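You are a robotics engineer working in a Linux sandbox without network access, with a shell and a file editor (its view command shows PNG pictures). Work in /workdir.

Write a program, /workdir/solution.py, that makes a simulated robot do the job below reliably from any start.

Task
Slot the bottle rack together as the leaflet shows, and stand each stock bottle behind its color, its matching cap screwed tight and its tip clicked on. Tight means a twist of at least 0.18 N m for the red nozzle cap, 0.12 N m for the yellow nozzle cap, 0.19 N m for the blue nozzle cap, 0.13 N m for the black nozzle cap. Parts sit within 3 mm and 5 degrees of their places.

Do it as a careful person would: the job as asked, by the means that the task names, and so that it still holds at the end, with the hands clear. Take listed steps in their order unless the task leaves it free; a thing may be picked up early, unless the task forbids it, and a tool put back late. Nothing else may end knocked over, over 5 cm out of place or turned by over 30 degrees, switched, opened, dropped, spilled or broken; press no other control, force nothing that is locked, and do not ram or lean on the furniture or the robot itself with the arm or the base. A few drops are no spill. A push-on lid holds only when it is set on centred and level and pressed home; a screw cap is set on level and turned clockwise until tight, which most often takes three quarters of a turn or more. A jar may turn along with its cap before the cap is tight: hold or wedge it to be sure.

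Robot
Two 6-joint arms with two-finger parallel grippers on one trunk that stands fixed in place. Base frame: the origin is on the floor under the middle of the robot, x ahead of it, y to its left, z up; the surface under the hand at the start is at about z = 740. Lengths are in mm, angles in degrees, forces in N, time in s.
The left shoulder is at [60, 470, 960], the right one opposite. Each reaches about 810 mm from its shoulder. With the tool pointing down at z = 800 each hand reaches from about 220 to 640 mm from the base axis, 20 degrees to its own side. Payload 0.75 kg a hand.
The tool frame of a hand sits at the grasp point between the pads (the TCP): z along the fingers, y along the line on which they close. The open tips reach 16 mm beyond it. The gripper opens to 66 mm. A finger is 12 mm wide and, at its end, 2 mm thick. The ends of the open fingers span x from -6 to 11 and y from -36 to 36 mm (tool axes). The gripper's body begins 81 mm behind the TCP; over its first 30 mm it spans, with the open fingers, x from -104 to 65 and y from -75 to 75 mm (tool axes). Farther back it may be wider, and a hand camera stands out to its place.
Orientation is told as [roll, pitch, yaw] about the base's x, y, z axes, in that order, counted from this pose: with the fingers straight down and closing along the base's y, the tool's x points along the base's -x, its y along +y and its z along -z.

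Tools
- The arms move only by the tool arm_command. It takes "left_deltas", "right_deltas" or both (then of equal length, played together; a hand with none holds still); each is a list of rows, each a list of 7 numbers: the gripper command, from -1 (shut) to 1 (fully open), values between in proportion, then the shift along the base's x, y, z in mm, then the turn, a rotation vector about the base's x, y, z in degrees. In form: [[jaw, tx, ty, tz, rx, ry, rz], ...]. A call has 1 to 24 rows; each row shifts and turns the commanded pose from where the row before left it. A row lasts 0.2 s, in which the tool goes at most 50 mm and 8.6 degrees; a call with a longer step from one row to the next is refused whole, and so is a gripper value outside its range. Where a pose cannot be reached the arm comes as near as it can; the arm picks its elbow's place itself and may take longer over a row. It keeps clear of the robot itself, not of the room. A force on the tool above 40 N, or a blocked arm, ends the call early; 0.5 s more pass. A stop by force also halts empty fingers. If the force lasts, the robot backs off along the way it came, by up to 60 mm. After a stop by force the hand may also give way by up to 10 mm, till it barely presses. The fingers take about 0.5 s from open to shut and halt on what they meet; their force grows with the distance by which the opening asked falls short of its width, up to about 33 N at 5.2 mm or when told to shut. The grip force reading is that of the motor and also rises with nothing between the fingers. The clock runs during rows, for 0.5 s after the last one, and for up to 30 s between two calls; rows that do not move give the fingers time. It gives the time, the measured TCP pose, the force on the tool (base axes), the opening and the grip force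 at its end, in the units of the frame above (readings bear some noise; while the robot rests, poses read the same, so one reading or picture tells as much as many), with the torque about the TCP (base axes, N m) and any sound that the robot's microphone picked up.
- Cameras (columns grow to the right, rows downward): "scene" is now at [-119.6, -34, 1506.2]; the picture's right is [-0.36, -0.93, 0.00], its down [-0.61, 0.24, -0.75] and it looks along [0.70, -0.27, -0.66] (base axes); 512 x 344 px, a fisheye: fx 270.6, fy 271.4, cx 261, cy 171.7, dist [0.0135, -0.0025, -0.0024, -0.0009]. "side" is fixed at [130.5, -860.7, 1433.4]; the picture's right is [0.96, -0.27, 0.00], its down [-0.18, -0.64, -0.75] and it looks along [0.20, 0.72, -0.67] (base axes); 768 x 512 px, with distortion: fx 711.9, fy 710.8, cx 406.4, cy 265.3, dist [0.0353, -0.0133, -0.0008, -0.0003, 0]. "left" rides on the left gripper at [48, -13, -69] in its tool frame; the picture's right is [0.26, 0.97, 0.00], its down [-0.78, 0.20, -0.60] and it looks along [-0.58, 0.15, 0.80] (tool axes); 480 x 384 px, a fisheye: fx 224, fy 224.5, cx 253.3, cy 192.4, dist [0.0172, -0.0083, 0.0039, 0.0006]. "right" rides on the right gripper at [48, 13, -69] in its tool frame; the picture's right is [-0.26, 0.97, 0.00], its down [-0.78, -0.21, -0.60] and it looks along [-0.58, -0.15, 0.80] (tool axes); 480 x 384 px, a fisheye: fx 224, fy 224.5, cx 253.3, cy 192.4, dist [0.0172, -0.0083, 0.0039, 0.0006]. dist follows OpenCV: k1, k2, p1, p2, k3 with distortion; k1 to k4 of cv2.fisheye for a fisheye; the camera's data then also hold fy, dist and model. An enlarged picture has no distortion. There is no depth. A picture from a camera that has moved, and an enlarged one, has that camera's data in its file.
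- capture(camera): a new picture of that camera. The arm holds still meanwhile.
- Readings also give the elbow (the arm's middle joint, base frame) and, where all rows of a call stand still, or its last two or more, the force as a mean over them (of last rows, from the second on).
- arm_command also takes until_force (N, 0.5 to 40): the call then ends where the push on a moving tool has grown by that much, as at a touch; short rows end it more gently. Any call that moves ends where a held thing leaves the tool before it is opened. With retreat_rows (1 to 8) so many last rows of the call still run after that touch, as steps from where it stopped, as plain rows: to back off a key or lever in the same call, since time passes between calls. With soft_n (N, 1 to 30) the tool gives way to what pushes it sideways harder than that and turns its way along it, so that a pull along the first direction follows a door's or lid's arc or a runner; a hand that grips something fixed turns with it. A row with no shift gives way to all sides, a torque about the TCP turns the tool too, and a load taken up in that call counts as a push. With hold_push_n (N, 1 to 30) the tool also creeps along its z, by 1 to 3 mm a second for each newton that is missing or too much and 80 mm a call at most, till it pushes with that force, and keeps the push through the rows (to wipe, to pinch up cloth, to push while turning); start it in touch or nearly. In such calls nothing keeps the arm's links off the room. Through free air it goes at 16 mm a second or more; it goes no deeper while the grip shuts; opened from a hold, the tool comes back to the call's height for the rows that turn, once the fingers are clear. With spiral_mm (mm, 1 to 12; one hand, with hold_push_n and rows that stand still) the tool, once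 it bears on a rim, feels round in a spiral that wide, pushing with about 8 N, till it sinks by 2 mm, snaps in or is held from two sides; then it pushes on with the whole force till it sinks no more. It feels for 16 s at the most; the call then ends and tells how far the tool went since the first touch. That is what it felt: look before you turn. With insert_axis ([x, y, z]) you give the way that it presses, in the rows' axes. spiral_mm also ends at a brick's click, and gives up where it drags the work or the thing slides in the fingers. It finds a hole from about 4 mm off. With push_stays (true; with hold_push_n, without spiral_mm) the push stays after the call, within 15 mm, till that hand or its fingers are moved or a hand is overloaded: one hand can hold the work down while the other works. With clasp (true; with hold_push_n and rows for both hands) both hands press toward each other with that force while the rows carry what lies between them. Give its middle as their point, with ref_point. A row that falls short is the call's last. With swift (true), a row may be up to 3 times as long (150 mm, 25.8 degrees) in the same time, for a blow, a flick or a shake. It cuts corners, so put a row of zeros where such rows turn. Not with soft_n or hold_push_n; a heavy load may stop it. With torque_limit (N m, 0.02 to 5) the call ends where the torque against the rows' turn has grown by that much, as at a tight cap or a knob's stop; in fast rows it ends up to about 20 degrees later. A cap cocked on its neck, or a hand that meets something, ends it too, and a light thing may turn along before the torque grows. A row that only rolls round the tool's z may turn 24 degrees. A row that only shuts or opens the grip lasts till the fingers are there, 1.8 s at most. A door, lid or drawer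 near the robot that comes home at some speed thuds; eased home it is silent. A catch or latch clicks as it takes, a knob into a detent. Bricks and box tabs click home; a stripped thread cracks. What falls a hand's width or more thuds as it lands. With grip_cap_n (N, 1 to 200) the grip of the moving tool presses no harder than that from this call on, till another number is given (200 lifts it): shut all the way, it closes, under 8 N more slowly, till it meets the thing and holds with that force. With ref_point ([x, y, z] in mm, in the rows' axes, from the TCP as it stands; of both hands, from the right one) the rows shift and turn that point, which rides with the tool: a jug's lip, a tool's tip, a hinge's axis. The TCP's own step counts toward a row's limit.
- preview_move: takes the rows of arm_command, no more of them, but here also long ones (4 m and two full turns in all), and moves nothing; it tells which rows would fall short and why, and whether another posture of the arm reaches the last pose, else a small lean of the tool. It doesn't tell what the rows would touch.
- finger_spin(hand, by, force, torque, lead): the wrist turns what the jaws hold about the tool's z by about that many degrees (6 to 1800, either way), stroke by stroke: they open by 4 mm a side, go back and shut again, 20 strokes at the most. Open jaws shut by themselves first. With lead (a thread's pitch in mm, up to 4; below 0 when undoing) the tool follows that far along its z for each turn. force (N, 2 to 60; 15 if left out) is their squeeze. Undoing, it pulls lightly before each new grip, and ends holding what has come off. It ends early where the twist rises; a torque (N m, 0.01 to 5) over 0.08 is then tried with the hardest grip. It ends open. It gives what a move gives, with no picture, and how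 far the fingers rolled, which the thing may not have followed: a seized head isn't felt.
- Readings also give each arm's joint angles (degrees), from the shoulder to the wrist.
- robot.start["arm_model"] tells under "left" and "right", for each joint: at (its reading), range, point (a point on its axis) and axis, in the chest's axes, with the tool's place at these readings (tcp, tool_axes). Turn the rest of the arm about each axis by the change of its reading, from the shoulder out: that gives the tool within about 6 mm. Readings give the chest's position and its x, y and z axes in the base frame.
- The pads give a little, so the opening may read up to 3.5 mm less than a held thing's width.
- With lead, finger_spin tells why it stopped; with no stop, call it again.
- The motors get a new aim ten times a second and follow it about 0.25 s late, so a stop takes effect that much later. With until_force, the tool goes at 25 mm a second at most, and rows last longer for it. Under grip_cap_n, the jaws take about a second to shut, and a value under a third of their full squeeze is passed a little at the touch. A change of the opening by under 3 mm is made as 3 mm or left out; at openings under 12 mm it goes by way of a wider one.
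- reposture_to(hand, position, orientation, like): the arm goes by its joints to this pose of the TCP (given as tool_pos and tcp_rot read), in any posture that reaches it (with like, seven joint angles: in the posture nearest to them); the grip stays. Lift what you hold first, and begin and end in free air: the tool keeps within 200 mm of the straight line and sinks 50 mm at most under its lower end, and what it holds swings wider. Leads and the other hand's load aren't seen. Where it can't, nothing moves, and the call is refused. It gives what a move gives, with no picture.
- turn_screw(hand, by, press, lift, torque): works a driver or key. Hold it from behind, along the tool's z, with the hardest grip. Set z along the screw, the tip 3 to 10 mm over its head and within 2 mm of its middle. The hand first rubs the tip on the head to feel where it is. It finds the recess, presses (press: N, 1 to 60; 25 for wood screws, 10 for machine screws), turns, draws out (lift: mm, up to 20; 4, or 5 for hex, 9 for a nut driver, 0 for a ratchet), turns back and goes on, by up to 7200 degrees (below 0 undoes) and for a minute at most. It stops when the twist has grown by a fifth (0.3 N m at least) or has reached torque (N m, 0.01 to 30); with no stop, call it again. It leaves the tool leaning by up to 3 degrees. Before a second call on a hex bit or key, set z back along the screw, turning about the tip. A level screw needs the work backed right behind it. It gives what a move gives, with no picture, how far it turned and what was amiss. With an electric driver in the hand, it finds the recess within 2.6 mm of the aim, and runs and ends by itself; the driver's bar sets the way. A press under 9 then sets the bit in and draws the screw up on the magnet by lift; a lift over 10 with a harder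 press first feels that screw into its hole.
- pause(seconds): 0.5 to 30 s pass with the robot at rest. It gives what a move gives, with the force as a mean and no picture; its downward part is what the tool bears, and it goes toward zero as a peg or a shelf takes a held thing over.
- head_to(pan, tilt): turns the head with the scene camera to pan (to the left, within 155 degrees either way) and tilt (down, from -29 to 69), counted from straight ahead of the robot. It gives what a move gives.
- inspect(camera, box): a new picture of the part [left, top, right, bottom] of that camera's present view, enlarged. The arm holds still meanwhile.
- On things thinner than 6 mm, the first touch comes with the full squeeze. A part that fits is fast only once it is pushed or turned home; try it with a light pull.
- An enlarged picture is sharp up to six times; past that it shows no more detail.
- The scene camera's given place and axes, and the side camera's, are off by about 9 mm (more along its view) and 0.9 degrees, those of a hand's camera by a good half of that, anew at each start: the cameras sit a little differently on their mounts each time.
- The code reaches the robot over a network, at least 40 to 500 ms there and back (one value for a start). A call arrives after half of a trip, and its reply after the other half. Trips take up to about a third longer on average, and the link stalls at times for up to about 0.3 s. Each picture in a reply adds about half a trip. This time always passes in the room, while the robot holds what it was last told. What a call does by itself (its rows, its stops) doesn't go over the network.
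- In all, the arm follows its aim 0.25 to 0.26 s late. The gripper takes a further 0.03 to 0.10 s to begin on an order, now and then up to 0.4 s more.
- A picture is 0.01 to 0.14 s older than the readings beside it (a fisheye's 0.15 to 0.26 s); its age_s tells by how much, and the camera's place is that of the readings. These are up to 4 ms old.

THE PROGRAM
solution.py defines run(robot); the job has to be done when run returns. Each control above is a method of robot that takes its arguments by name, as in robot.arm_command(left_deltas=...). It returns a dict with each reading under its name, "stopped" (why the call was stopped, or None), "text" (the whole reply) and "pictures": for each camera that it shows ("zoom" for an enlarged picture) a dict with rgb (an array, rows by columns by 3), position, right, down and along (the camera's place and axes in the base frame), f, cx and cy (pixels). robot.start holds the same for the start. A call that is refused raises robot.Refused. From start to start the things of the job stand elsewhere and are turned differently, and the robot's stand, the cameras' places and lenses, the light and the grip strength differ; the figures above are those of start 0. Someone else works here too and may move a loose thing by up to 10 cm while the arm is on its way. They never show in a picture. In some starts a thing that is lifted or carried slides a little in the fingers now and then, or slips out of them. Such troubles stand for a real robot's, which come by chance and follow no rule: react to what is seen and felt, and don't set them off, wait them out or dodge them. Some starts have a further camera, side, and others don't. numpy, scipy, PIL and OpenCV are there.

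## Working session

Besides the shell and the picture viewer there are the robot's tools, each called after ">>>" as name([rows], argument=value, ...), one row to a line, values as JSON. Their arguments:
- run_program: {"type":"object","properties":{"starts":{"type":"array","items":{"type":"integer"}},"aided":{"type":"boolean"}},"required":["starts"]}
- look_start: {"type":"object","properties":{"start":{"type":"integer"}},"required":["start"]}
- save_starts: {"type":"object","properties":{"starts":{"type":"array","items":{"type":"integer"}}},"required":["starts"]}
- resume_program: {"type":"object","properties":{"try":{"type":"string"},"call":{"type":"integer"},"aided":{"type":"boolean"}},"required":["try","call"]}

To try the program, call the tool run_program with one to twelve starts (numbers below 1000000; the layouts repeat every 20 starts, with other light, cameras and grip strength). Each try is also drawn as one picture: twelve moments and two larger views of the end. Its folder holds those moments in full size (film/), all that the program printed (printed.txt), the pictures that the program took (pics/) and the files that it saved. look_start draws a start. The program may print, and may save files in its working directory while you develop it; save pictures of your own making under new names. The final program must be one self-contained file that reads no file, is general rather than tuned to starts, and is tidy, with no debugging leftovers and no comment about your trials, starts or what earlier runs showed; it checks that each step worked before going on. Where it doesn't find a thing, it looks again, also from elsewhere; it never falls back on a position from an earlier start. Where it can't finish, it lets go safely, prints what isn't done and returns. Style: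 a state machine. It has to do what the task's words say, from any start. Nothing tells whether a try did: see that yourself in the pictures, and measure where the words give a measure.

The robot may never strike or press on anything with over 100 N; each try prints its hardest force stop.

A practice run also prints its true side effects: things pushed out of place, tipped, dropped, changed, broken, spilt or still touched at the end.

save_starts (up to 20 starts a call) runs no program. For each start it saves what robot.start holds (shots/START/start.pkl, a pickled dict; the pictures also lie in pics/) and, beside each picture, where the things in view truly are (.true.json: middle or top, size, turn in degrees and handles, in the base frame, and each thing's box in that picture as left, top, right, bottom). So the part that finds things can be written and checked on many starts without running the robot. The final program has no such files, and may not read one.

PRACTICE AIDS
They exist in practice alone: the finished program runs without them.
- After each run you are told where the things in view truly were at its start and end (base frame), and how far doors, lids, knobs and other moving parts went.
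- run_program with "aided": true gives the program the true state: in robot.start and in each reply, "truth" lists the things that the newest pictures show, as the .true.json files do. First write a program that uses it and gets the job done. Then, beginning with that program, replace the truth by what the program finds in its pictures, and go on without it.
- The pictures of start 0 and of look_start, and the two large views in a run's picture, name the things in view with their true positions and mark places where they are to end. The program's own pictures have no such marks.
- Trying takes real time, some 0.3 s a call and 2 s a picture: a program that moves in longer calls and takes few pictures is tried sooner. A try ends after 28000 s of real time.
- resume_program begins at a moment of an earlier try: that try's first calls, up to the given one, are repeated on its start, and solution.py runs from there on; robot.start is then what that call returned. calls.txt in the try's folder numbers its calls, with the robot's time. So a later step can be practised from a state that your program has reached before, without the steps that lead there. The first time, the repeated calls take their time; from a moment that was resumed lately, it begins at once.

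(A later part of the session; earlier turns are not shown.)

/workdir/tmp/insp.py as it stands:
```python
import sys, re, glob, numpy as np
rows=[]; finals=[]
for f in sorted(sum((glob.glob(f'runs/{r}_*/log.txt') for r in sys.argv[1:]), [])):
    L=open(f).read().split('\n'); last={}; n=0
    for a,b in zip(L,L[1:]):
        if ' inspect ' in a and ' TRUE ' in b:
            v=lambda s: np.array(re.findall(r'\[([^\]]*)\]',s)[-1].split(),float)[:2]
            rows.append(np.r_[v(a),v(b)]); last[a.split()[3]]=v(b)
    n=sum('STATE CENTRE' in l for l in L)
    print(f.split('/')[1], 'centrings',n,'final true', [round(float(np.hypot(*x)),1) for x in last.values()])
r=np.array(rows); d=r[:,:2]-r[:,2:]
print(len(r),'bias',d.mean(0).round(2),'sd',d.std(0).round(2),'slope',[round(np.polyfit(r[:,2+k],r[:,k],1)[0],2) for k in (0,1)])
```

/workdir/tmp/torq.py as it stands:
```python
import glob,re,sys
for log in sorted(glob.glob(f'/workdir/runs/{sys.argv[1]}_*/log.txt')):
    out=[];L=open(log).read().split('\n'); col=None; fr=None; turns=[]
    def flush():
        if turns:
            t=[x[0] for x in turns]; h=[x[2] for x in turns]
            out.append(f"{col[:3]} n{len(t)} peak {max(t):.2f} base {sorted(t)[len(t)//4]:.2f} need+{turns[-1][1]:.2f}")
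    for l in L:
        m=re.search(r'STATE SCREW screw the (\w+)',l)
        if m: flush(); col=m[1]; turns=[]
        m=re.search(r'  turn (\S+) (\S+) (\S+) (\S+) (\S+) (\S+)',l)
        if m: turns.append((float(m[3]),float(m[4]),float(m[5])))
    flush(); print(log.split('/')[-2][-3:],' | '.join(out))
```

>>> run_program(starts=[324,325,335,336,337,338,339,340,341,342,343,344], aided=true)

```text
start 324: the program ran to its end; ended at 2151 s after 1305 calls; force stops 0; side effects: none; picture: runs/052_start324/film.png
truly, at the start (base frame, mm): bottle rack base middle [518.0, 90.0, 771.0], turned 152.0 degrees; labeled front rail middle [578.0, 542.0, 773.0], turned 4.0 degrees; slotted divider middle [507.0, 467.0, 774.0], turned -86.0 degrees; slotted divider middle [510.0, 412.0, 774.0], turned -86.0 degrees; slotted divider middle [514.0, 357.0, 774.0], turned -86.0 degrees; slotted divider middle [658.0, 452.0, 774.0], turned -86.0 degrees; slotted divider middle [662.0, 397.0, 774.0], turned -86.0 degrees; red stock bottle middle [668.0, -185.0, 801.0], turned -90.0 degrees; yellow stock bottle middle [583.0, -185.0, 801.0], turned -90.0 degrees; blue stock bottle middle [668.0, -285.0, 801.0], turned -90.0 degrees; black stock bottle middle [584.0, -269.0, 801.0], turned -130.0 degrees; red nozzle cap middle [488.0, -205.0, 765.0], turned -90.0 degrees; red nozzle tip middle [408.0, -325.0, 757.0], turned -90.0 degrees; yellow nozzle cap middle [495.0, -313.0, 765.0], turned 100.0 degrees; yellow nozzle tip middle [408.0, -265.0, 757.0], turned -90.0 degrees; blue nozzle cap middle [488.0, -145.0, 765.0], turned -90.0 degrees
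truly, at the end (base frame, mm): bottle rack base middle [455.0, 113.0, 771.0], turned -130.0 degrees; labeled front rail middle [432.0, 132.0, 777.0], turned -130.0 degrees; slotted divider middle [418.0, 69.0, 775.0], turned -130.0 degrees; slotted divider middle [491.0, 157.0, 776.0], turned -130.0 degrees; slotted divider middle [528.0, 201.0, 775.0], turned -130.0 degrees; slotted divider middle [381.0, 26.0, 775.0], turned -130.0 degrees; slotted divider middle [454.0, 113.0, 775.0], turned -130.0 degrees; red stock bottle middle [509.0, 177.0, 805.0], turned -40.0 degrees; yellow stock bottle middle [474.0, 134.0, 805.0], turned -145.0 degrees; blue stock bottle middle [437.0, 91.0, 805.0], turned 18.0 degrees; black stock bottle middle [399.0, 46.0, 805.0], turned 115.0 degrees; red nozzle cap middle [509.0, 177.0, 864.0], turned 37.0 degrees; red nozzle tip middle [509.0, 177.0, 875.0], turned -39.0 degrees; yellow nozzle cap middle [474.0, 134.0, 864.0], turned -134.0 degrees; yellow nozzle tip middle [474.0, 134.0, 875.0], turned -48.0 degrees; blue nozzle cap middle [437.0, 91.0, 864.0], turned -117.0 degrees
Trouble: the divider's notch does not catch the wall
The rack is together and filled.

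start 325: the program ran to its end; ended at 1780 s after 1085 calls; force stops 0; side effects: none; picture: runs/052_start325/film.png
truly, at the start (base frame, mm): bottle rack base middle [472.0, 172.0, 771.0], turned 50.0 degrees; labeled front rail middle [487.0, 568.0, 773.0], turned 2.0 degrees; slotted divider middle [414.0, 495.0, 774.0], turned -88.0 degrees; slotted divider middle [416.0, 440.0, 774.0], turned -88.0 degrees; slotted divider middle [418.0, 386.0, 774.0], turned -88.0 degrees; slotted divider middle [565.0, 475.0, 774.0], turned -88.0 degrees; slotted divider middle [567.0, 421.0, 774.0], turned -88.0 degrees; red stock bottle middle [619.0, -123.0, 801.0], turned -11.0 degrees; yellow stock bottle middle [520.0, -109.0, 801.0], turned -92.0 degrees; blue stock bottle middle [602.0, -211.0, 801.0], turned -92.0 degrees; black stock bottle middle [517.0, -208.0, 801.0], turned -92.0 degrees; red nozzle cap middle [425.0, -125.0, 765.0], turned -92.0 degrees; red nozzle tip middle [341.0, -242.0, 757.0], turned -92.0 degrees; yellow nozzle cap middle [421.0, -245.0, 765.0], turned -92.0 degrees; yellow nozzle tip middle [323.0, -193.0, 754.0], turned 80.0 degrees; blue nozzle cap middle [427.0, -65.0, 765.0], turned -92.0 degrees
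truly, at the end (base frame, mm): bottle rack base middle [406.0, 148.0, 771.0], turned 151.0 degrees; labeled front rail middle [420.0, 173.0, 777.0], turned 151.0 degrees; slotted divider middle [356.0, 176.0, 775.0], turned 151.0 degrees; slotted divider middle [456.0, 121.0, 775.0], turned 151.0 degrees; slotted divider middle [506.0, 93.0, 775.0], turned 151.0 degrees; slotted divider middle [306.0, 203.0, 775.0], turned 151.0 degrees; slotted divider middle [406.0, 148.0, 775.0], turned 151.0 degrees; red stock bottle middle [480.0, 108.0, 805.0], turned -151.0 degrees; yellow stock bottle middle [431.0, 134.0, 805.0], turned 98.0 degrees; blue stock bottle middle [381.0, 162.0, 805.0], turned 136.0 degrees; black stock bottle middle [332.0, 188.0, 805.0], turned -99.0 degrees; red nozzle cap middle [480.0, 108.0, 864.0], turned -50.0 degrees; red nozzle tip middle [480.0, 108.0, 875.0], turned 149.0 degrees; yellow nozzle cap middle [431.0, 134.0, 864.0], turned -125.0 degrees; yellow nozzle tip middle [431.0, 134.0, 875.0], turned -164.0 degrees; blue nozzle cap middle [381.0, 162.0, 864.0], turned 35.0 degrees
The rack is together and filled.

start 335: the program ran to its end; ended at 1829 s after 1000 calls; force stops 0; side effects: none; picture: runs/052_start335/film.png
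truly, at the start (base frame, mm): bottle rack base middle [339.0, 203.0, 771.0], turned 144.0 degrees; labeled front rail middle [360.0, 586.0, 773.0], turned 5.0 degrees; slotted divider middle [291.0, 509.0, 774.0], turned -85.0 degrees; slotted divider middle [296.0, 454.0, 774.0], turned -85.0 degrees; slotted divider middle [302.0, 400.0, 774.0], turned -85.0 degrees; slotted divider middle [443.0, 498.0, 774.0], turned -85.0 degrees; slotted divider middle [448.0, 443.0, 774.0], turned -85.0 degrees; red stock bottle middle [514.0, -123.0, 801.0], turned -94.0 degrees; yellow stock bottle middle [429.0, -117.0, 801.0], turned -94.0 degrees; blue stock bottle middle [526.0, -228.0, 801.0], turned -81.0 degrees; black stock bottle middle [422.0, -217.0, 801.0], turned -94.0 degrees; red nozzle cap middle [333.0, -131.0, 765.0], turned -94.0 degrees; red nozzle tip middle [245.0, -245.0, 757.0], turned -94.0 degrees; yellow nozzle cap middle [325.0, -250.0, 765.0], turned -94.0 degrees; yellow nozzle tip middle [249.0, -185.0, 757.0], turned -94.0 degrees; blue nozzle cap middle [337.0, -71.0, 765.0], turned -94.0 degrees
truly, at the end (base frame, mm): bottle rack base middle [374.0, 118.0, 771.0], turned 171.0 degrees; labeled front rail middle [378.0, 147.0, 777.0], turned 171.0 degrees; slotted divider middle [317.0, 127.0, 775.0], turned 172.0 degrees; slotted divider middle [374.0, 118.0, 775.0], turned 171.0 degrees; slotted divider middle [430.0, 110.0, 775.0], turned 171.0 degrees; slotted divider middle [261.0, 135.0, 775.0], turned 172.0 degrees; slotted divider middle [486.0, 101.0, 775.0], turned 171.0 degrees; red stock bottle middle [458.0, 107.0, 805.0], turned 83.0 degrees; yellow stock bottle middle [402.0, 114.0, 805.0], turned -129.0 degrees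; blue stock bottle middle [344.0, 123.0, 805.0], turned -98.0 degrees; black stock bottle middle [289.0, 130.0, 805.0], turned -44.0 degrees; red nozzle cap middle [458.0, 107.0, 864.0], turned 67.0 degrees; red nozzle tip middle [458.0, 107.0, 875.0], turned 126.0 degrees; yellow nozzle cap middle [402.0, 114.0, 864.0], turned -136.0 degrees; yellow nozzle tip middle [402.0, 114.0, 875.0], turned 123.0 degrees; blue nozzle cap middle [344.0, 123.0, 864.0], turned 40.0 degrees
Trouble: the black cap is not where it was
The rack is together and filled.

start 336: the program ran to its end; ended at 1505 s after 1052 calls; force stops 0; side effects: none; picture: runs/052_start336/film.png
truly, at the start (base frame, mm): bottle rack base middle [425.0, 158.0, 771.0], turned -141.0 degrees; labeled front rail middle [421.0, 511.0, 773.0], turned 0.0 degrees; slotted divider middle [345.0, 441.0, 774.0], turned -90.0 degrees; slotted divider middle [345.0, 386.0, 774.0], turned -90.0 degrees; slotted divider middle [345.0, 331.0, 774.0], turned -90.0 degrees; slotted divider middle [495.0, 415.0, 774.0], turned -90.0 degrees; slotted divider middle [495.0, 360.0, 774.0], turned -90.0 degrees; red stock bottle middle [564.0, -109.0, 801.0], turned -85.0 degrees; yellow stock bottle middle [479.0, -116.0, 801.0], turned -85.0 degrees; blue stock bottle middle [587.0, -193.0, 801.0], turned -146.0 degrees; black stock bottle middle [487.0, -215.0, 801.0], turned -85.0 degrees; red nozzle cap middle [386.0, -143.0, 765.0], turned -85.0 degrees; red nozzle tip middle [331.0, -244.0, 754.0], turned 40.0 degrees; yellow nozzle cap middle [400.0, -253.0, 765.0], turned -169.0 degrees; yellow nozzle tip middle [311.0, -209.0, 757.0], turned -85.0 degrees; blue nozzle cap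 middle [373.0, -71.0, 765.0], turned -61.0 degrees
truly, at the end (base frame, mm): bottle rack base middle [372.0, 119.0, 771.0], turned 172.0 degrees; labeled front rail middle [377.0, 148.0, 777.0], turned 172.0 degrees; slotted divider middle [316.0, 127.0, 775.0], turned 172.0 degrees; slotted divider middle [373.0, 119.0, 775.0], turned 172.0 degrees; slotted divider middle [429.0, 111.0, 775.0], turned 172.0 degrees; slotted divider middle [260.0, 135.0, 775.0], turned 172.0 degrees; slotted divider middle [485.0, 103.0, 775.0], turned 172.0 degrees; red stock bottle middle [456.0, 107.0, 805.0], turned -164.0 degrees; yellow stock bottle middle [400.0, 115.0, 805.0], turned -126.0 degrees; blue stock bottle middle [345.0, 124.0, 805.0], turned 64.0 degrees; black stock bottle middle [288.0, 130.0, 805.0], turned -155.0 degrees; red nozzle cap middle [456.0, 107.0, 864.0], turned -74.0 degrees; red nozzle tip middle [456.0, 107.0, 875.0], turned -109.0 degrees; yellow nozzle cap middle [400.0, 115.0, 864.0], turned 152.0 degrees; yellow nozzle tip middle [400.0, 115.0, 875.0], turned 129.0 degrees; blue nozzle cap middle [345.0, 124.0, 864.0], turned 91.0 degrees
Trouble: the blue tip is not where it was
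The rack is together and filled.

start 337: the program ran to its end; ended at 1807 s after 1083 calls; force stops 0; side effects: none; picture: runs/052_start337/film.png
truly, at the start (base frame, mm): bottle rack base middle [450.0, 40.0, 771.0], turned 83.0 degrees; labeled front rail middle [491.0, 428.0, 773.0], turned 1.0 degrees; slotted divider middle [418.0, 356.0, 774.0], turned -89.0 degrees; slotted divider middle [419.0, 301.0, 774.0], turned -89.0 degrees; slotted divider middle [420.0, 246.0, 774.0], turned -89.0 degrees; slotted divider middle [568.0, 335.0, 774.0], turned -89.0 degrees; slotted divider middle [570.0, 280.0, 774.0], turned -89.0 degrees; red stock bottle middle [613.0, -257.0, 801.0], turned -91.0 degrees; yellow stock bottle middle [528.0, -255.0, 801.0], turned -91.0 degrees; blue stock bottle middle [611.0, -357.0, 801.0], turned -91.0 degrees; black stock bottle middle [526.0, -355.0, 801.0], turned -91.0 degrees; red nozzle cap middle [431.0, -261.0, 765.0], turned 174.0 degrees; red nozzle tip middle [350.0, -391.0, 757.0], turned -91.0 degrees; yellow nozzle cap middle [430.0, -393.0, 765.0], turned -91.0 degrees; yellow nozzle tip middle [351.0, -331.0, 757.0], turned -91.0 degrees; blue nozzle cap middle [434.0, -213.0, 765.0], turned -91.0 degrees
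truly, at the end (base frame, mm): bottle rack base middle [402.0, 48.0, 771.0], turned -142.0 degrees; labeled front rail middle [385.0, 71.0, 777.0], turned -142.0 degrees; slotted divider middle [357.0, 13.0, 775.0], turned -142.0 degrees; slotted divider middle [447.0, 83.0, 775.0], turned -142.0 degrees; slotted divider middle [492.0, 118.0, 775.0], turned -142.0 degrees; slotted divider middle [312.0, -22.0, 775.0], turned -142.0 degrees; slotted divider middle [402.0, 48.0, 775.0], turned -142.0 degrees; red stock bottle middle [468.0, 100.0, 805.0], turned 18.0 degrees; yellow stock bottle middle [425.0, 66.0, 805.0], turned 9.0 degrees; blue stock bottle middle [381.0, 30.0, 805.0], turned -168.0 degrees; black stock bottle middle [336.0, -5.0, 805.0], turned 175.0 degrees; red nozzle cap middle [468.0, 100.0, 864.0], turned -1.0 degrees; red nozzle tip middle [468.0, 101.0, 875.0], turned 171.0 degrees; yellow nozzle cap middle [425.0, 66.0, 864.0], turned -176.0 degrees; yellow nozzle tip middle [425.0, 66.0, 875.0], turned 154.0 degrees; blue nozzle cap middle [381.0, 30.0, 864.0], turned 29.0 degrees
Trouble: the base is not where it was
The rack is together and filled.

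start 338: the program ran to its end; ended at 1527 s after 1011 calls; force stops 0; side effects: none; picture: runs/052_start338/film.png
truly, at the start (base frame, mm): bottle rack base middle [470.0, 64.0, 771.0], turned 82.0 degrees; labeled front rail middle [451.0, 461.0, 773.0], turned 2.0 degrees; slotted divider middle [378.0, 389.0, 774.0], turned -88.0 degrees; slotted divider middle [380.0, 334.0, 774.0], turned -88.0 degrees; slotted divider middle [382.0, 279.0, 774.0], turned -88.0 degrees; slotted divider middle [529.0, 369.0, 774.0], turned -88.0 degrees; slotted divider middle [531.0, 314.0, 774.0], turned -88.0 degrees; red stock bottle middle [559.0, -209.0, 801.0], turned -84.0 degrees; yellow stock bottle middle [474.0, -218.0, 801.0], turned -84.0 degrees; blue stock bottle middle [569.0, -309.0, 801.0], turned -84.0 degrees; black stock bottle middle [484.0, -317.0, 801.0], turned -84.0 degrees; red nozzle cap middle [382.0, -247.0, 765.0], turned -84.0 degrees; red nozzle tip middle [323.0, -384.0, 754.0], turned -135.0 degrees; yellow nozzle cap middle [393.0, -367.0, 765.0], turned -84.0 degrees; yellow nozzle tip middle [308.0, -315.0, 757.0], turned -84.0 degrees; blue nozzle cap middle [386.0, -192.0, 765.0], turned -54.0 degrees
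truly, at the end (base frame, mm): bottle rack base middle [370.0, 121.0, 771.0], turned 172.0 degrees; labeled front rail middle [374.0, 150.0, 777.0], turned 172.0 degrees; slotted divider middle [313.0, 130.0, 775.0], turned 172.0 degrees; slotted divider middle [426.0, 114.0, 775.0], turned 172.0 degrees; slotted divider middle [483.0, 106.0, 775.0], turned 172.0 degrees; slotted divider middle [257.0, 138.0, 775.0], turned 172.0 degrees; slotted divider middle [370.0, 122.0, 775.0], turned 172.0 degrees; red stock bottle middle [455.0, 109.0, 805.0], turned 135.0 degrees; yellow stock bottle middle [396.0, 117.0, 805.0], turned -87.0 degrees; blue stock bottle middle [342.0, 126.0, 805.0], turned -101.0 degrees; black stock bottle middle [285.0, 134.0, 805.0], turned -18.0 degrees; red nozzle cap middle [455.0, 109.0, 864.0], turned -67.0 degrees; red nozzle tip middle [455.0, 109.0, 875.0], turned -115.0 degrees; yellow nozzle cap middle [396.0, 117.0, 864.0], turned -31.0 degrees; yellow nozzle tip middle [396.0, 117.0, 875.0], turned 70.0 degrees; blue nozzle cap middle [342.0, 126.0, 864.0], turned -35.0 degrees
The rack is together and filled.

start 339: the program ran to its end; ended at 1723 s after 1194 calls; force stops 0; side effects: none; picture: runs/052_start339/film.png
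truly, at the start (base frame, mm): bottle rack base middle [478.0, 159.0, 771.0], turned -73.0 degrees; labeled front rail middle [428.0, 566.0, 773.0], turned 5.0 degrees; slotted divider middle [360.0, 489.0, 774.0], turned -85.0 degrees; slotted divider middle [365.0, 434.0, 774.0], turned -85.0 degrees; slotted divider middle [370.0, 379.0, 774.0], turned -85.0 degrees; slotted divider middle [511.0, 478.0, 774.0], turned -85.0 degrees; slotted divider middle [517.0, 423.0, 774.0], turned -85.0 degrees; red stock bottle middle [543.0, -166.0, 801.0], turned -91.0 degrees; yellow stock bottle middle [458.0, -164.0, 801.0], turned -91.0 degrees; blue stock bottle middle [541.0, -266.0, 801.0], turned -91.0 degrees; black stock bottle middle [456.0, -264.0, 801.0], turned -91.0 degrees; red nozzle cap middle [368.0, -165.0, 765.0], turned 59.0 degrees; red nozzle tip middle [281.0, -301.0, 757.0], turned -91.0 degrees; yellow nozzle cap middle [361.0, -302.0, 765.0], turned -91.0 degrees; yellow nozzle tip middle [291.0, -235.0, 754.0], turned 87.0 degrees; blue nozzle cap middle [374.0, -106.0, 765.0], turned 33.0 degrees
truly, at the end (base frame, mm): bottle rack base middle [368.0, 123.0, 771.0], turned 172.0 degrees; labeled front rail middle [372.0, 152.0, 777.0], turned 172.0 degrees; slotted divider middle [312.0, 131.0, 775.0], turned 172.0 degrees; slotted divider middle [369.0, 123.0, 775.0], turned 172.0 degrees; slotted divider middle [481.0, 108.0, 775.0], turned 172.0 degrees; slotted divider middle [255.0, 139.0, 775.0], turned 172.0 degrees; slotted divider middle [425.0, 115.0, 775.0], turned 172.0 degrees; red stock bottle middle [452.0, 112.0, 805.0], turned 88.0 degrees; yellow stock bottle middle [397.0, 120.0, 805.0], turned -114.0 degrees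; blue stock bottle middle [338.0, 128.0, 805.0], turned 127.0 degrees; black stock bottle middle [285.0, 134.0, 805.0], turned -21.0 degrees; red nozzle cap middle [452.0, 112.0, 864.0], turned 0.0 degrees; red nozzle tip middle [452.0, 112.0, 875.0], turned 115.0 degrees; yellow nozzle cap middle [397.0, 120.0, 864.0], turned -48.0 degrees; yellow nozzle tip middle [397.0, 120.0, 875.0], turned -74.0 degrees; blue nozzle cap middle [338.0, 128.0, 864.0], turned -74.0 degrees
The rack is together and filled.

start 340: the program ran to its end; ended at 1522 s after 1044 calls; force stops 0; side effects: none; picture: runs/052_start340/film.png
truly, at the start (base frame, mm): bottle rack base middle [397.0, -34.0, 771.0], turned -54.0 degrees; labeled front rail middle [409.0, 375.0, 773.0], turned 1.0 degrees; slotted divider middle [336.0, 303.0, 774.0], turned -89.0 degrees; slotted divider middle [337.0, 248.0, 774.0], turned -89.0 degrees; slotted divider middle [338.0, 193.0, 774.0], turned -89.0 degrees; slotted divider middle [486.0, 282.0, 774.0], turned -89.0 degrees; slotted divider middle [488.0, 227.0, 774.0], turned -89.0 degrees; red stock bottle middle [500.0, -289.0, 801.0], turned -85.0 degrees; yellow stock bottle middle [415.0, -297.0, 801.0], turned -85.0 degrees; blue stock bottle middle [509.0, -388.0, 801.0], turned -85.0 degrees; black stock bottle middle [422.0, -387.0, 801.0], turned 175.0 degrees; red nozzle cap middle [322.0, -325.0, 765.0], turned -85.0 degrees; red nozzle tip middle [254.0, -452.0, 757.0], turned -85.0 degrees; yellow nozzle cap middle [333.0, -445.0, 765.0], turned -85.0 degrees; yellow nozzle tip middle [248.0, -392.0, 757.0], turned -85.0 degrees; blue nozzle cap middle [317.0, -265.0, 765.0], turned -85.0 degrees
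truly, at the end (base frame, mm): bottle rack base middle [362.0, 88.0, 771.0], turned -179.0 degrees; labeled front rail middle [362.0, 117.0, 777.0], turned -179.0 degrees; slotted divider middle [305.0, 88.0, 775.0], turned -179.0 degrees; slotted divider middle [362.0, 88.0, 775.0], turned -179.0 degrees; slotted divider middle [419.0, 89.0, 775.0], turned -179.0 degrees; slotted divider middle [248.0, 87.0, 775.0], turned -179.0 degrees; slotted divider middle [476.0, 89.0, 775.0], turned -179.0 degrees; red stock bottle middle [447.0, 89.0, 805.0], turned -37.0 degrees; yellow stock bottle middle [392.0, 89.0, 805.0], turned -6.0 degrees; blue stock bottle middle [332.0, 88.0, 805.0], turned 179.0 degrees; black stock bottle middle [276.0, 87.0, 805.0], turned 128.0 degrees; red nozzle cap middle [447.0, 89.0, 864.0], turned -54.0 degrees; red nozzle tip middle [447.0, 89.0, 875.0], turned 126.0 degrees; yellow nozzle cap middle [392.0, 89.0, 864.0], turned -27.0 degrees; yellow nozzle tip middle [392.0, 89.0, 875.0], turned -175.0 degrees; blue nozzle cap middle [332.0, 88.0, 864.0], turned -136.0 degrees
The rack is together and filled.

start 341: the program ran to its end; ended at 1501 s after 1026 calls; force stops 0; side effects: none; picture: runs/052_start341/film.png
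truly, at the start (base frame, mm): bottle rack base middle [468.0, 47.0, 771.0], turned 89.0 degrees; labeled front rail middle [453.0, 477.0, 773.0], turned -11.0 degrees; slotted divider middle [367.0, 422.0, 774.0], turned -101.0 degrees; slotted divider middle [356.0, 368.0, 774.0], turned -101.0 degrees; slotted divider middle [346.0, 314.0, 774.0], turned -101.0 degrees; slotted divider middle [509.0, 370.0, 774.0], turned -101.0 degrees; slotted divider middle [499.0, 315.0, 774.0], turned -101.0 degrees; red stock bottle middle [565.0, -193.0, 801.0], turned -86.0 degrees; yellow stock bottle middle [481.0, -199.0, 801.0], turned -86.0 degrees; blue stock bottle middle [573.0, -292.0, 801.0], turned -86.0 degrees; black stock bottle middle [477.0, -307.0, 801.0], turned -119.0 degrees; red nozzle cap middle [394.0, -219.0, 765.0], turned -69.0 degrees; red nozzle tip middle [316.0, -351.0, 757.0], turned -86.0 degrees; yellow nozzle cap middle [396.0, -345.0, 765.0], turned -86.0 degrees; yellow nozzle tip middle [312.0, -291.0, 757.0], turned -86.0 degrees; blue nozzle cap middle [383.0, -165.0, 765.0], turned -86.0 degrees
truly, at the end (base frame, mm): bottle rack base middle [379.0, 107.0, 771.0], turned 171.0 degrees; labeled front rail middle [383.0, 136.0, 777.0], turned 171.0 degrees; slotted divider middle [322.0, 116.0, 775.0], turned 172.0 degrees; slotted divider middle [379.0, 107.0, 775.0], turned 171.0 degrees; slotted divider middle [435.0, 99.0, 775.0], turned 171.0 degrees; slotted divider middle [266.0, 124.0, 775.0], turned 171.0 degrees; slotted divider middle [491.0, 90.0, 775.0], turned 171.0 degrees; red stock bottle middle [463.0, 95.0, 805.0], turned -167.0 degrees; yellow stock bottle middle [408.0, 103.0, 805.0], turned -106.0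 degrees; blue stock bottle middle [350.0, 111.0, 805.0], turned -114.0 degrees; black stock bottle middle [295.0, 119.0, 805.0], turned -60.0 degrees; red nozzle cap middle [463.0, 95.0, 864.0], turned -72.0 degrees; red nozzle tip middle [463.0, 95.0, 875.0], turned 160.0 degrees; yellow nozzle cap middle [408.0, 103.0, 864.0], turned -57.0 degrees; yellow nozzle tip middle [408.0, 103.0, 875.0], turned 145.0 degrees; blue nozzle cap middle [350.0, 111.0, 864.0], turned -127.0 degrees
Trouble: the base is not where it was
The rack is together and filled.

start 342: the program ran to its end; ended at 1520 s after 1036 calls; force stops 0; side effects: none; picture: runs/052_start342/film.png
truly, at the start (base frame, mm): bottle rack base middle [442.0, 158.0, 771.0], turned -20.0 degrees; labeled front rail middle [498.0, 564.0, 773.0], turned 5.0 degrees; slotted divider middle [429.0, 488.0, 774.0], turned -85.0 degrees; slotted divider middle [434.0, 433.0, 774.0], turned -85.0 degrees; slotted divider middle [439.0, 378.0, 774.0], turned -85.0 degrees; slotted divider middle [581.0, 476.0, 774.0], turned -85.0 degrees; slotted divider middle [586.0, 421.0, 774.0], turned -85.0 degrees; red stock bottle middle [599.0, -124.0, 801.0], turned -84.0 degrees; yellow stock bottle middle [514.0, -133.0, 801.0], turned -84.0 degrees; blue stock bottle middle [610.0, -223.0, 801.0], turned -84.0 degrees; black stock bottle middle [525.0, -232.0, 801.0], turned -84.0 degrees; red nozzle cap middle [422.0, -163.0, 765.0], turned -84.0 degrees; red nozzle tip middle [353.0, -306.0, 754.0], turned -78.0 degrees; yellow nozzle cap middle [435.0, -283.0, 765.0], turned -84.0 degrees; yellow nozzle tip middle [349.0, -232.0, 757.0], turned -84.0 degrees; blue nozzle cap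 middle [416.0, -104.0, 765.0], turned -84.0 degrees
truly, at the end (base frame, mm): bottle rack base middle [408.0, 140.0, 771.0], turned 150.0 degrees; labeled front rail middle [423.0, 165.0, 777.0], turned 150.0 degrees; slotted divider middle [359.0, 169.0, 775.0], turned 150.0 degrees; slotted divider middle [457.0, 112.0, 775.0], turned 150.0 degrees; slotted divider middle [507.0, 83.0, 775.0], turned 150.0 degrees; slotted divider middle [310.0, 198.0, 775.0], turned 150.0 degrees; slotted divider middle [409.0, 140.0, 775.0], turned 150.0 degrees; red stock bottle middle [482.0, 96.0, 805.0], turned -167.0 degrees; yellow stock bottle middle [433.0, 125.0, 805.0], turned -110.0 degrees; blue stock bottle middle [383.0, 154.0, 805.0], turned -142.0 degrees; black stock bottle middle [334.0, 182.0, 805.0], turned 115.0 degrees; red nozzle cap middle [482.0, 96.0, 864.0], turned -179.0 degrees; red nozzle tip middle [482.0, 96.0, 875.0], turned -147.0 degrees; yellow nozzle cap middle [433.0, 125.0, 864.0], turned -57.0 degrees; yellow nozzle tip middle [433.0, 125.0, 875.0], turned 79.0 degrees; blue nozzle cap middle [383.0, 154.0, 864.0], turned -132.0 degrees
Trouble: the yellow cap is not where it was
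The rack is together and filled.

start 343: the program ran to its end; ended at 1491 s after 965 calls; force stops 0; side effects: none; picture: runs/052_start343/film.png
truly, at the start (base frame, mm): bottle rack base middle [333.0, 15.0, 771.0], turned -142.0 degrees; labeled front rail middle [381.0, 473.0, 773.0], turned -5.0 degrees; slotted divider middle [300.0, 410.0, 774.0], turned -95.0 degrees; slotted divider middle [295.0, 355.0, 774.0], turned -95.0 degrees; slotted divider middle [290.0, 300.0, 774.0], turned -95.0 degrees; slotted divider middle [447.0, 371.0, 774.0], turned -95.0 degrees; slotted divider middle [442.0, 316.0, 774.0], turned -95.0 degrees; red stock bottle middle [515.0, -280.0, 801.0], turned -95.0 degrees; yellow stock bottle middle [431.0, -272.0, 801.0], turned -95.0 degrees; blue stock bottle middle [506.0, -380.0, 801.0], turned -95.0 degrees; black stock bottle middle [421.0, -372.0, 801.0], turned -95.0 degrees; red nozzle cap middle [334.0, -283.0, 765.0], turned -95.0 degrees; red nozzle tip middle [242.0, -408.0, 754.0], turned -166.0 degrees; yellow nozzle cap middle [323.0, -403.0, 765.0], turned -95.0 degrees; yellow nozzle tip middle [249.0, -335.0, 757.0], turned -95.0 degrees; blue nozzle cap middle [340.0, -223.0, 765.0], turned -95.0 degrees
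truly, at the end (base frame, mm): bottle rack base middle [338.0, 9.0, 771.0], turned -151.0 degrees; labeled front rail middle [325.0, 35.0, 777.0], turned -151.0 degrees; slotted divider middle [238.0, -45.0, 775.0], turned -151.0 degrees; slotted divider middle [339.0, 10.0, 775.0], turned -151.0 degrees; slotted divider middle [388.0, 37.0, 775.0], turned -151.0 degrees; slotted divider middle [289.0, -18.0, 775.0], turned -151.0 degrees; slotted divider middle [438.0, 64.0, 775.0], turned -151.0 degrees; red stock bottle middle [414.0, 52.0, 805.0], turned 47.0 degrees; yellow stock bottle middle [364.0, 23.0, 805.0], turned 169.0 degrees; blue stock bottle middle [315.0, -5.0, 805.0], turned -177.0 degrees; black stock bottle middle [264.0, -32.0, 805.0], turned -173.0 degrees; red nozzle cap middle [414.0, 52.0, 864.0], turned -127.0 degrees; red nozzle tip middle [414.0, 52.0, 875.0], turned -127.0 degrees; yellow nozzle cap middle [364.0, 23.0, 864.0], turned -51.0 degrees; yellow nozzle tip middle [364.0, 23.0, 875.0], turned 144.0 degrees; blue nozzle cap middle [315.0, -5.0, 864.0], turned 64.0 degrees
The rack is together and filled.

start 344: the program ran to its end; ended at 2023 s after 1376 calls; force stops 0; side effects: none; picture: runs/052_start344/film.png
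truly, at the start (base frame, mm): bottle rack base middle [518.0, 90.0, 771.0], turned 152.0 degrees; labeled front rail middle [578.0, 542.0, 773.0], turned 3.0 degrees; slotted divider middle [507.0, 467.0, 774.0], turned -87.0 degrees; slotted divider middle [511.0, 412.0, 774.0], turned -87.0 degrees; slotted divider middle [514.0, 357.0, 774.0], turned -87.0 degrees; slotted divider middle [658.0, 451.0, 774.0], turned -87.0 degrees; slotted divider middle [662.0, 396.0, 774.0], turned -87.0 degrees; red stock bottle middle [668.0, -185.0, 801.0], turned -90.0 degrees; yellow stock bottle middle [583.0, -185.0, 801.0], turned -90.0 degrees; blue stock bottle middle [668.0, -285.0, 801.0], turned -90.0 degrees; black stock bottle middle [584.0, -269.0, 801.0], turned -130.0 degrees; red nozzle cap middle [488.0, -205.0, 765.0], turned -90.0 degrees; red nozzle tip middle [408.0, -325.0, 757.0], turned -90.0 degrees; yellow nozzle cap middle [495.0, -313.0, 765.0], turned 100.0 degrees; yellow nozzle tip middle [408.0, -265.0, 757.0], turned -90.0 degrees; blue nozzle cap middle [488.0, -145.0, 765.0], turned -90.0 degrees
truly, at the end (base frame, mm): bottle rack base middle [432.0, 172.0, 771.0], turned -129.0 degrees; labeled front rail middle [410.0, 190.0, 777.0], turned -129.0 degrees; slotted divider middle [397.0, 127.0, 775.0], turned -129.0 degrees; slotted divider middle [468.0, 217.0, 775.0], turned -129.0 degrees; slotted divider middle [504.0, 261.0, 775.0], turned -129.0 degrees; slotted divider middle [361.0, 83.0, 775.0], turned -129.0 degrees; slotted divider middle [432.0, 172.0, 775.0], turned -129.0 degrees; red stock bottle middle [487.0, 237.0, 805.0], turned 107.0 degrees; yellow stock bottle middle [451.0, 193.0, 805.0], turned 107.0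 degrees; blue stock bottle middle [414.0, 150.0, 805.0], turned 16.0 degrees; black stock bottle middle [379.0, 106.0, 805.0], turned 122.0 degrees; red nozzle cap middle [487.0, 237.0, 864.0], turned 3.0 degrees; red nozzle tip middle [487.0, 237.0, 875.0], turned -24.0 degrees; yellow nozzle cap middle [451.0, 193.0, 864.0], turned 146.0 degrees; yellow nozzle tip middle [451.0, 193.0, 875.0], turned -43.0 degrees; blue nozzle cap middle [414.0, 150.0, 864.0], turned -117.0 degrees
Trouble: the rail's notches do not catch the dividers
The rack is together and filled.
```

```bash
cd /workdir; python tmp/insp.py 052 2>&1 | cut -c1-200; python tmp/torq.py 052 2>&1 | cut -c1-200; grep -h -c "nudge" runs/052*/log.txt | tr '\n' ' '; echo; grep "nudge ([^0]\|nudge (0, [^0]\|came along\|clings\|astray" runs/052*/log.txt | cut -c6-100
```

```text
052_start324 centrings 3 final true [1.8, 1.1, 0.4, 1.8]
052_start325 centrings 4 final true [1.7, 0.2, 0.2, 1.7]
052_start335 centrings 3 final true [2.4, 0.4, 1.9, 1.4]
052_start336 centrings 1 final true [0.6, 0.2, 1.6, 1.1]
052_start337 centrings 4 final true [1.4, 0.7, 1.6, 1.4]
052_start338 centrings 3 final true [0.3, 2.2, 1.1, 1.1]
052_start339 centrings 5 final true [1.1, 1.3, 2.1, 1.9]
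052_start340 centrings 5 final true [0.7, 1.6, 1.6, 0.7]
052_start341 centrings 2 final true [1.5, 1.0, 1.0, 1.5]
052_start342 centrings 1 final true [1.3, 0.9, 0.4, 0.7]
052_start343 centrings 0 final true [2.0, 1.1, 1.9, 0.9]
052_start344 centrings 4 final true [1.8, 1.6, 0.1, 0.9]
83 bias [-0.03  0.1 ] sd [0.51 0.51] slope [np.float64(0.82), np.float64(0.87)]
324 red n11 peak 0.59 base 0.30 need+0.43 | yel n6 peak 0.46 base 0.29 need+0.38 | blu n9 peak 0.48 base 0.34 need+0.46 | bla n8 peak 0.60 base 0.31 need+0.39
325 bla n9 peak 0.58 base 0.30 need+0.42 | red n14 peak 0.58 base 0.36 need+0.50 | yel n6 peak 0.47 base 0.30 need+0.41 | blu n10 peak 0.59 base 0.30 need+0.52
335 red n10 peak 0.63 base 0.27 need+0.43 | yel n6 peak 0.35 base 0.26 need+0.34 | blu n7 peak 0.45 base 0.26 need+0.42 | bla n7 peak 0.66 base 0.30 need+0.39
336 red n10 peak 0.49 base 0.31 need+0.45 | yel n6 peak 0.65 base 0.28 need+0.35 | blu n7 peak 0.46 base 0.37 need+0.44 | bla n6 peak 0.85 base 0.30 need+0.36
337 red n11 peak 0.67 base 0.32 need+0.48 | yel n5 peak 0.50 base 0.32 need+0.38 | blu n8 peak 0.57 base 0.37 need+0.50 | bla n8 peak 0.44 base 0.30 need+0.37
338 red n6 peak 0.47 base 0.31 need+0.41 | yel n7 peak 0.94 base 0.30 need+0.34 | blu n6 peak 0.49 base 0.33 need+0.44 | bla n8 peak 0.37 base 0.26 need+0.35
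339 red n7 peak 0.47 base 0.30 need+0.45 | yel n6 peak 0.55 base 0.29 need+0.38 | blu n11 peak 0.55 base 0.35 need+0.51 | bla n8 peak 0.58 base 0.30 need+0.39
340 red n9 peak 0.56 base 0.32 need+0.46 | yel n6 peak 0.35 base 0.30 need+0.34 | blu n6 peak 0.48 base 0.34 need+0.48 | bla n7 peak 0.51 base 0.30 need+0.38
341 red n12 peak 0.51 base 0.39 need+0.47 | yel n5 peak 0.37 base 0.30 need+0.33 | blu n8 peak 0.51 base 0.30 need+0.47 | bla n10 peak 0.47 base 0.25 need+0.40
342 bla n7 peak 0.38 base 0.26 need+0.34 | red n7 peak 0.44 base 0.29 need+0.42 | blu n7 peak 0.51 base 0.34 need+0.46 | yel n7 peak 0.46 base 0.21 need+0.33
343 red n5 peak 0.42 base 0.31 need+0.40 | yel n4 peak 0.32 base 0.28 need+0.30 | blu n7 peak 0.48 base 0.36 need+0.47 | bla n6 peak 0.45 base 0.34 need+0.41
344 red n8 peak 0.44 base 0.33 need+0.43 | yel n7 peak 0.42 base 0.25 need+0.35 | blu n7 peak 0.49 base 0.31 need+0.48 | bla n7 peak 0.44 base 0.31 need+0.42
16 15 12 16 17 12 20 13 12 13 12 16 
052_start324/log.txt:[705 1192]   astray [ 13.   9. 118.   9.   0. -15.] [ 60.  18. 136.  -0. -
052_start324/log.txt:[728 1222]   astray [ 13.   9. 119. -10.  -1.   3.] [-64.  -7.  91.  -1.  
052_start325/log.txt:[418 736]   nudge (2, 0) [-0.16 -0.99]
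052_start325/log.txt:[426 745]   nudge (-2, 0) [-0.16 -0.99]
052_start336/log.txt:[994 1428]   nudge (2, 0) [-0.95 -0.31]
052_start336/log.txt:[1005 1440]   nudge (-2, 0) [-0.95 -0.31]
052_start337/log.txt:[930 1572]   nudge (2, 0) [-0.95 -0.32]
052_start337/log.txt:[938 1584]   nudge (-2, 0) [-0.95 -0.32]
052_start339/log.txt:[441 684]   nudge (2, 0) [-0.63 -0.78]
052_start339/log.txt:[448 692]   nudge (-2, 0) [-0.63 -0.78]
052_start339/log.txt:[457 701]   nudge (4, 0) [-0.63 -0.78]
052_start339/log.txt:[466 711]   nudge (-4, 0) [-0.63 -0.78]
052_start339/log.txt:[473 718]   nudge (0, 2) [-0.63 -0.78]
052_start339/log.txt:[481 727]   nudge (0, -2) [-0.63 -0.78]
052_start341/log.txt:[623 950]   clings yellow cap
052_start341/log.txt:[1011 1477]   clings yellow cap
052_start342/log.txt:[509 779]   clings blue cap
```

```bash
cd /workdir; grep -B3 "STATE RECOVER" runs/052*/log.txt | cut -c6-230
```

```text
052_start324/log.txt-[78 172]   go 24.8 al-6.0 pi-9.0 [-3.6  0.1 27.5 -0.1 -9.7  0. ] [-0.6, 0.2, 4.5]
052_start324/log.txt-[79 177]   sway 29.5 23.5 [ 0.8  0.6 30.   0.  -9.4  0.3] [-9.7, 7.1, 6.8]
052_start324/log.txt-[80 179]   go 33.3 al0.8 pi-3.0 [ 0.6  0.3 33.8 -0.1 -3.1  0.2] [-10.0, 6.0, -0.2]
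052_start324/log.txt:[80 179] STATE RECOVER slot in divider 1 the divider's notch does not catch the wall

052_start335/log.txt-[486 943] STATE TAKE set the black cap on 
052_start335/log.txt-[486 943] plan black cap 0 right 8.3 32.4 [ 53.  45.  85. -11.  79. 163.] [70. 44. 63. -2. 40.  6.] 32
052_start335/log.txt-[490 958]   look black cap 0.03/61 [-3.2 -2.9  0.3 -0.   0.  -0. ] [-23, -22]
052_start335/log.txt:[490 958] STATE RECOVER set the black cap on the black cap is not where it was

052_start336/log.txt-[889 1266] STATE TAKE click the blue tip on 
052_start336/log.txt-[889 1266] plan blue tip 2 right 13.7 18.7 [  52.   33.  104.    1.   43. -164.] [55. 56. 57.  1. 66. 12.] 90
052_start336/log.txt-[891 1275]   look blue tip 0.00/24 [-0.7 -0.5  0.  -0.   0.   0. ] [-10, -10, -10]
052_start336/log.txt:[891 1275] STATE RECOVER click the blue tip on the blue tip is not where it was

052_start337/log.txt-[36 104] STATE SHIFT_RACK slot in divider 1 
052_start337/log.txt-[36 104] rack left [400.  50. 740.] -142.50000000000003 5.992620799013956 147.019351255344 842.0863971533616
052_start337/log.txt-[38 111]   look base 0.31/566 [-30.7 -14.8  -0.2   0.2   0.2   6. ] [-211, -51, -66, -67, -33, -21]
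052_start337/log.txt:[38 111] STATE RECOVER slot in divider 1 the base is not where it was

052_start341/log.txt-[36 97] STATE SHIFT_RACK slot in divider 1 
052_start341/log.txt-[36 97] rack left [380. 110. 740.] 172.5 3.8026266762112115 77.86621781256825 943.7341379066472
052_start341/log.txt-[38 104]   look base 0.44/532 [-18.6   7.4  -0.3  -0.2   0.4  -1.1] [-35, 21, -29, 7, 20, 15]
052_start341/log.txt:[38 104] STATE RECOVER slot in divider 1 the base is not where it was

052_start342/log.txt-[517 794] STATE TAKE set the yellow cap on 
052_start342/log.txt-[517 794] plan yellow cap 0 right 12.4 32.4 [ 33.  56.  65. -13.  97. 162.] [56. 54. 48.  6. 40.  0.] 40
052_start342/log.txt-[521 806]   look yellow cap 0.23/79 [-42.   -6.6  -0.3  -0.3   0.3   2.2] [-38, -14]
052_start342/log.txt:[521 806] STATE RECOVER set the yellow cap on the yellow cap is not where it was

052_start344/log.txt-[399 598]   go 17.5 al-0.0 [ 0.5  3.7 21.2  0.5 -0.  -0.2] [6.2, -6.0, -2.9]
052_start344/log.txt-[400 600]   go 17.5 al-3.0 [-0.2  3.  20.7  0.4 -0.1 -0.4] [6.6, -6.0, -2.5]
052_start344/log.txt-[401 602]   go 17.2 al-6.0 [-0.7  2.5 20.4  0.4 -0.2 -0.6] [2.7, -5.3, -2.4]
052_start344/log.txt:[401 602] STATE RECOVER slot in the rail the rail's notches do not catch the dividers
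```

```bash
cd /workdir; cat tmp/torq.py; awk '/^\[42[0-9] /,/^\[49[0-9] /' runs/052_start339/log.txt | grep -v "look " | head -64 | cut -c1-130
```

```text
import glob,re,sys
for log in sorted(glob.glob(f'/workdir/runs/{sys.argv[1]}_*/log.txt')):
    out=[];L=open(log).read().split('\n'); col=None; fr=None; turns=[]
    def flush():
        if turns:
            t=[x[0] for x in turns]; h=[x[2] for x in turns]
            out.append(f"{col[:3]} n{len(t)} peak {max(t):.2f} base {sorted(t)[len(t)//4]:.2f} need+{turns[-1][1]:.2f}")
    for l in L:
        m=re.search(r'STATE SCREW screw the (\w+)',l)
        if m: flush(); col=m[1]; turns=[]
        m=re.search(r'  turn (\S+) (\S+) (\S+) (\S+) (\S+) (\S+)',l)
        if m: turns.append((float(m[3]),float(m[4]),float(m[5])))
    flush(); print(log.split('/')[-2][-3:],' | '.join(out))
[420 657] STATE FIT set the red cap on 
[423 664]   BIAS cap [0.6 0.3 0.1] [ 0.1 -0.4 -0.7]
[423 664]   nudge (0, 0) [-0.63 -0.78]
[424 667]   go 14.0 [-2.1  2.4 11.2  0.   0.4  0.1] [-10.3, -15.5, 0.6]
[425 667]   BIAS cap [-0.7  0.1 -0.9] [-1.3 -0.7 -1.8]
[431 674]   hover [-0.2  0.8 12.2  0.3  0.  -0.1]
[432 675]   go 0.0 [ 3.3  0.1  6.9  0.4 -0.9 -0.1] [3.4, 4.6, 7.3]
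[432 675]   nudge (0, 0) [-0.63 -0.78]
[433 677]   go 14.0 [ 0.6 -0.4 12.2 -0.  -0.1  0.1] [2.6, 2.1, -4.3]
[434 677]   BIAS cap [0.7 1.4 0.1] [ 0.3  0.7 -0.8]
[440 683]   hover [-0.2 -1.3 11.5 -0.1  1.5 -0.1]
[441 684]   go 0.0 [ 2.4  0.7  7.4  0.4 -0.6 -0.1] [10.3, 15.6, -0.1]
[441 684]   nudge (2, 0) [-0.63 -0.78]
[442 686]   go 14.0 [ 1.   0.1 16.6 -0.1 -0.3  0.2] [-2.9, -4.9, -3.0]
[443 686]   BIAS cap [ 0.7  0.7 -0.3] [ 0.2  0.  -1.2]
[447 690]   hover [ 0.4  0.3 12.4 -0.2  0.2 -0.1]
[448 692]   go 0.0 [ 3.8  1.3  6.9  0.2 -0.9  0.1] [5.8, 9.1, 7.6]
[448 692]   nudge (-2, 0) [-0.63 -0.78]
[449 693]   go 14.0 [ 0.8 -1.1 13.4 -0.2 -0.2 -0.1] [11.4, 18.6, -2.5]
[450 693]   BIAS cap [1.2 0.  0.4] [ 0.7 -0.7 -0.5]
[456 700]   hover [ 1.5 -0.4 16.5  0.1 -0.4 -0. ]
[457 701]   go 0.0 [ 2.3  0.2  4.6 -0.1 -0.7  0.2] [1.7, 0.2, 3.6]
[457 701]   nudge (4, 0) [-0.63 -0.78]
[458 703]   go 14.0 [ 0.3  2.4 17.3  0.1 -0.4  0.5] [-10.8, -15.3, 1.2]
[459 703]   BIAS cap [-0.   0.4 -0.1] [-0.5 -0.3 -0.9]
[465 709]   hover [-1.7 -0.3 11.1 -0.1  0.7 -0.1]
[466 711]   go 0.0 [ 4.6  1.1  7.2  0.1 -1.3  0.3] [6.0, 10.4, 5.7]
[466 711]   nudge (-4, 0) [-0.63 -0.78]
[467 712]   go 14.0 [ 1.8 -1.7 17.3  0.  -0.5  0.1] [11.2, 17.0, -1.8]
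[468 712]   BIAS cap [0.4 0.3 0.2] [-0.1 -0.3 -0.6]
[472 716]   hover [ 0.3 -0.3 12.4  0.4 -0.  -0.1]
[473 718]   go 0.0 [ 3.6  0.1  7.5  0.3 -1.   0.1] [2.4, 2.8, 5.3]
[473 718]   nudge (0, 2) [-0.63 -0.78]
[474 720]   go 14.0 [-0.4 -1.2 15.5 -0.1  0.1 -0. ] [-9.7, -15.9, 0.1]
[475 720]   BIAS cap [ 0.8 -0.2  0.6] [ 0.3 -0.9 -0.2]
[480 726]   hover [-0.   0.4 12.6 -0.   0.1  0. ]
[481 727]   go 0.0 [ 3.5  0.6  8.1  0.  -1.2  0.1] [3.7, 6.3, 7.0]
[481 727]   nudge (0, -2) [-0.63 -0.78]
[482 728]   go 14.0 [-0.6  4.5 13.2 -0.   0.1  0.3] [0.5, 0.5, -4.9]
[483 728]   BIAS cap [0.9 0.4 0.9] [ 0.4 -0.3  0.1]
[487 733]   hover [ 0.2 -0.  13.  -0.3  0.3 -0.2]
[488 735]   go 0.0 [ 1.4  1.4  2.4  0.2 -0.6 -0.2] [-0.4, 2.3, 1.7]
[489 736]   go -2.5 [ 1.3  1.4  2.1  0.2 -0.6 -0.2] [0.2, 3.9, 4.2]
```

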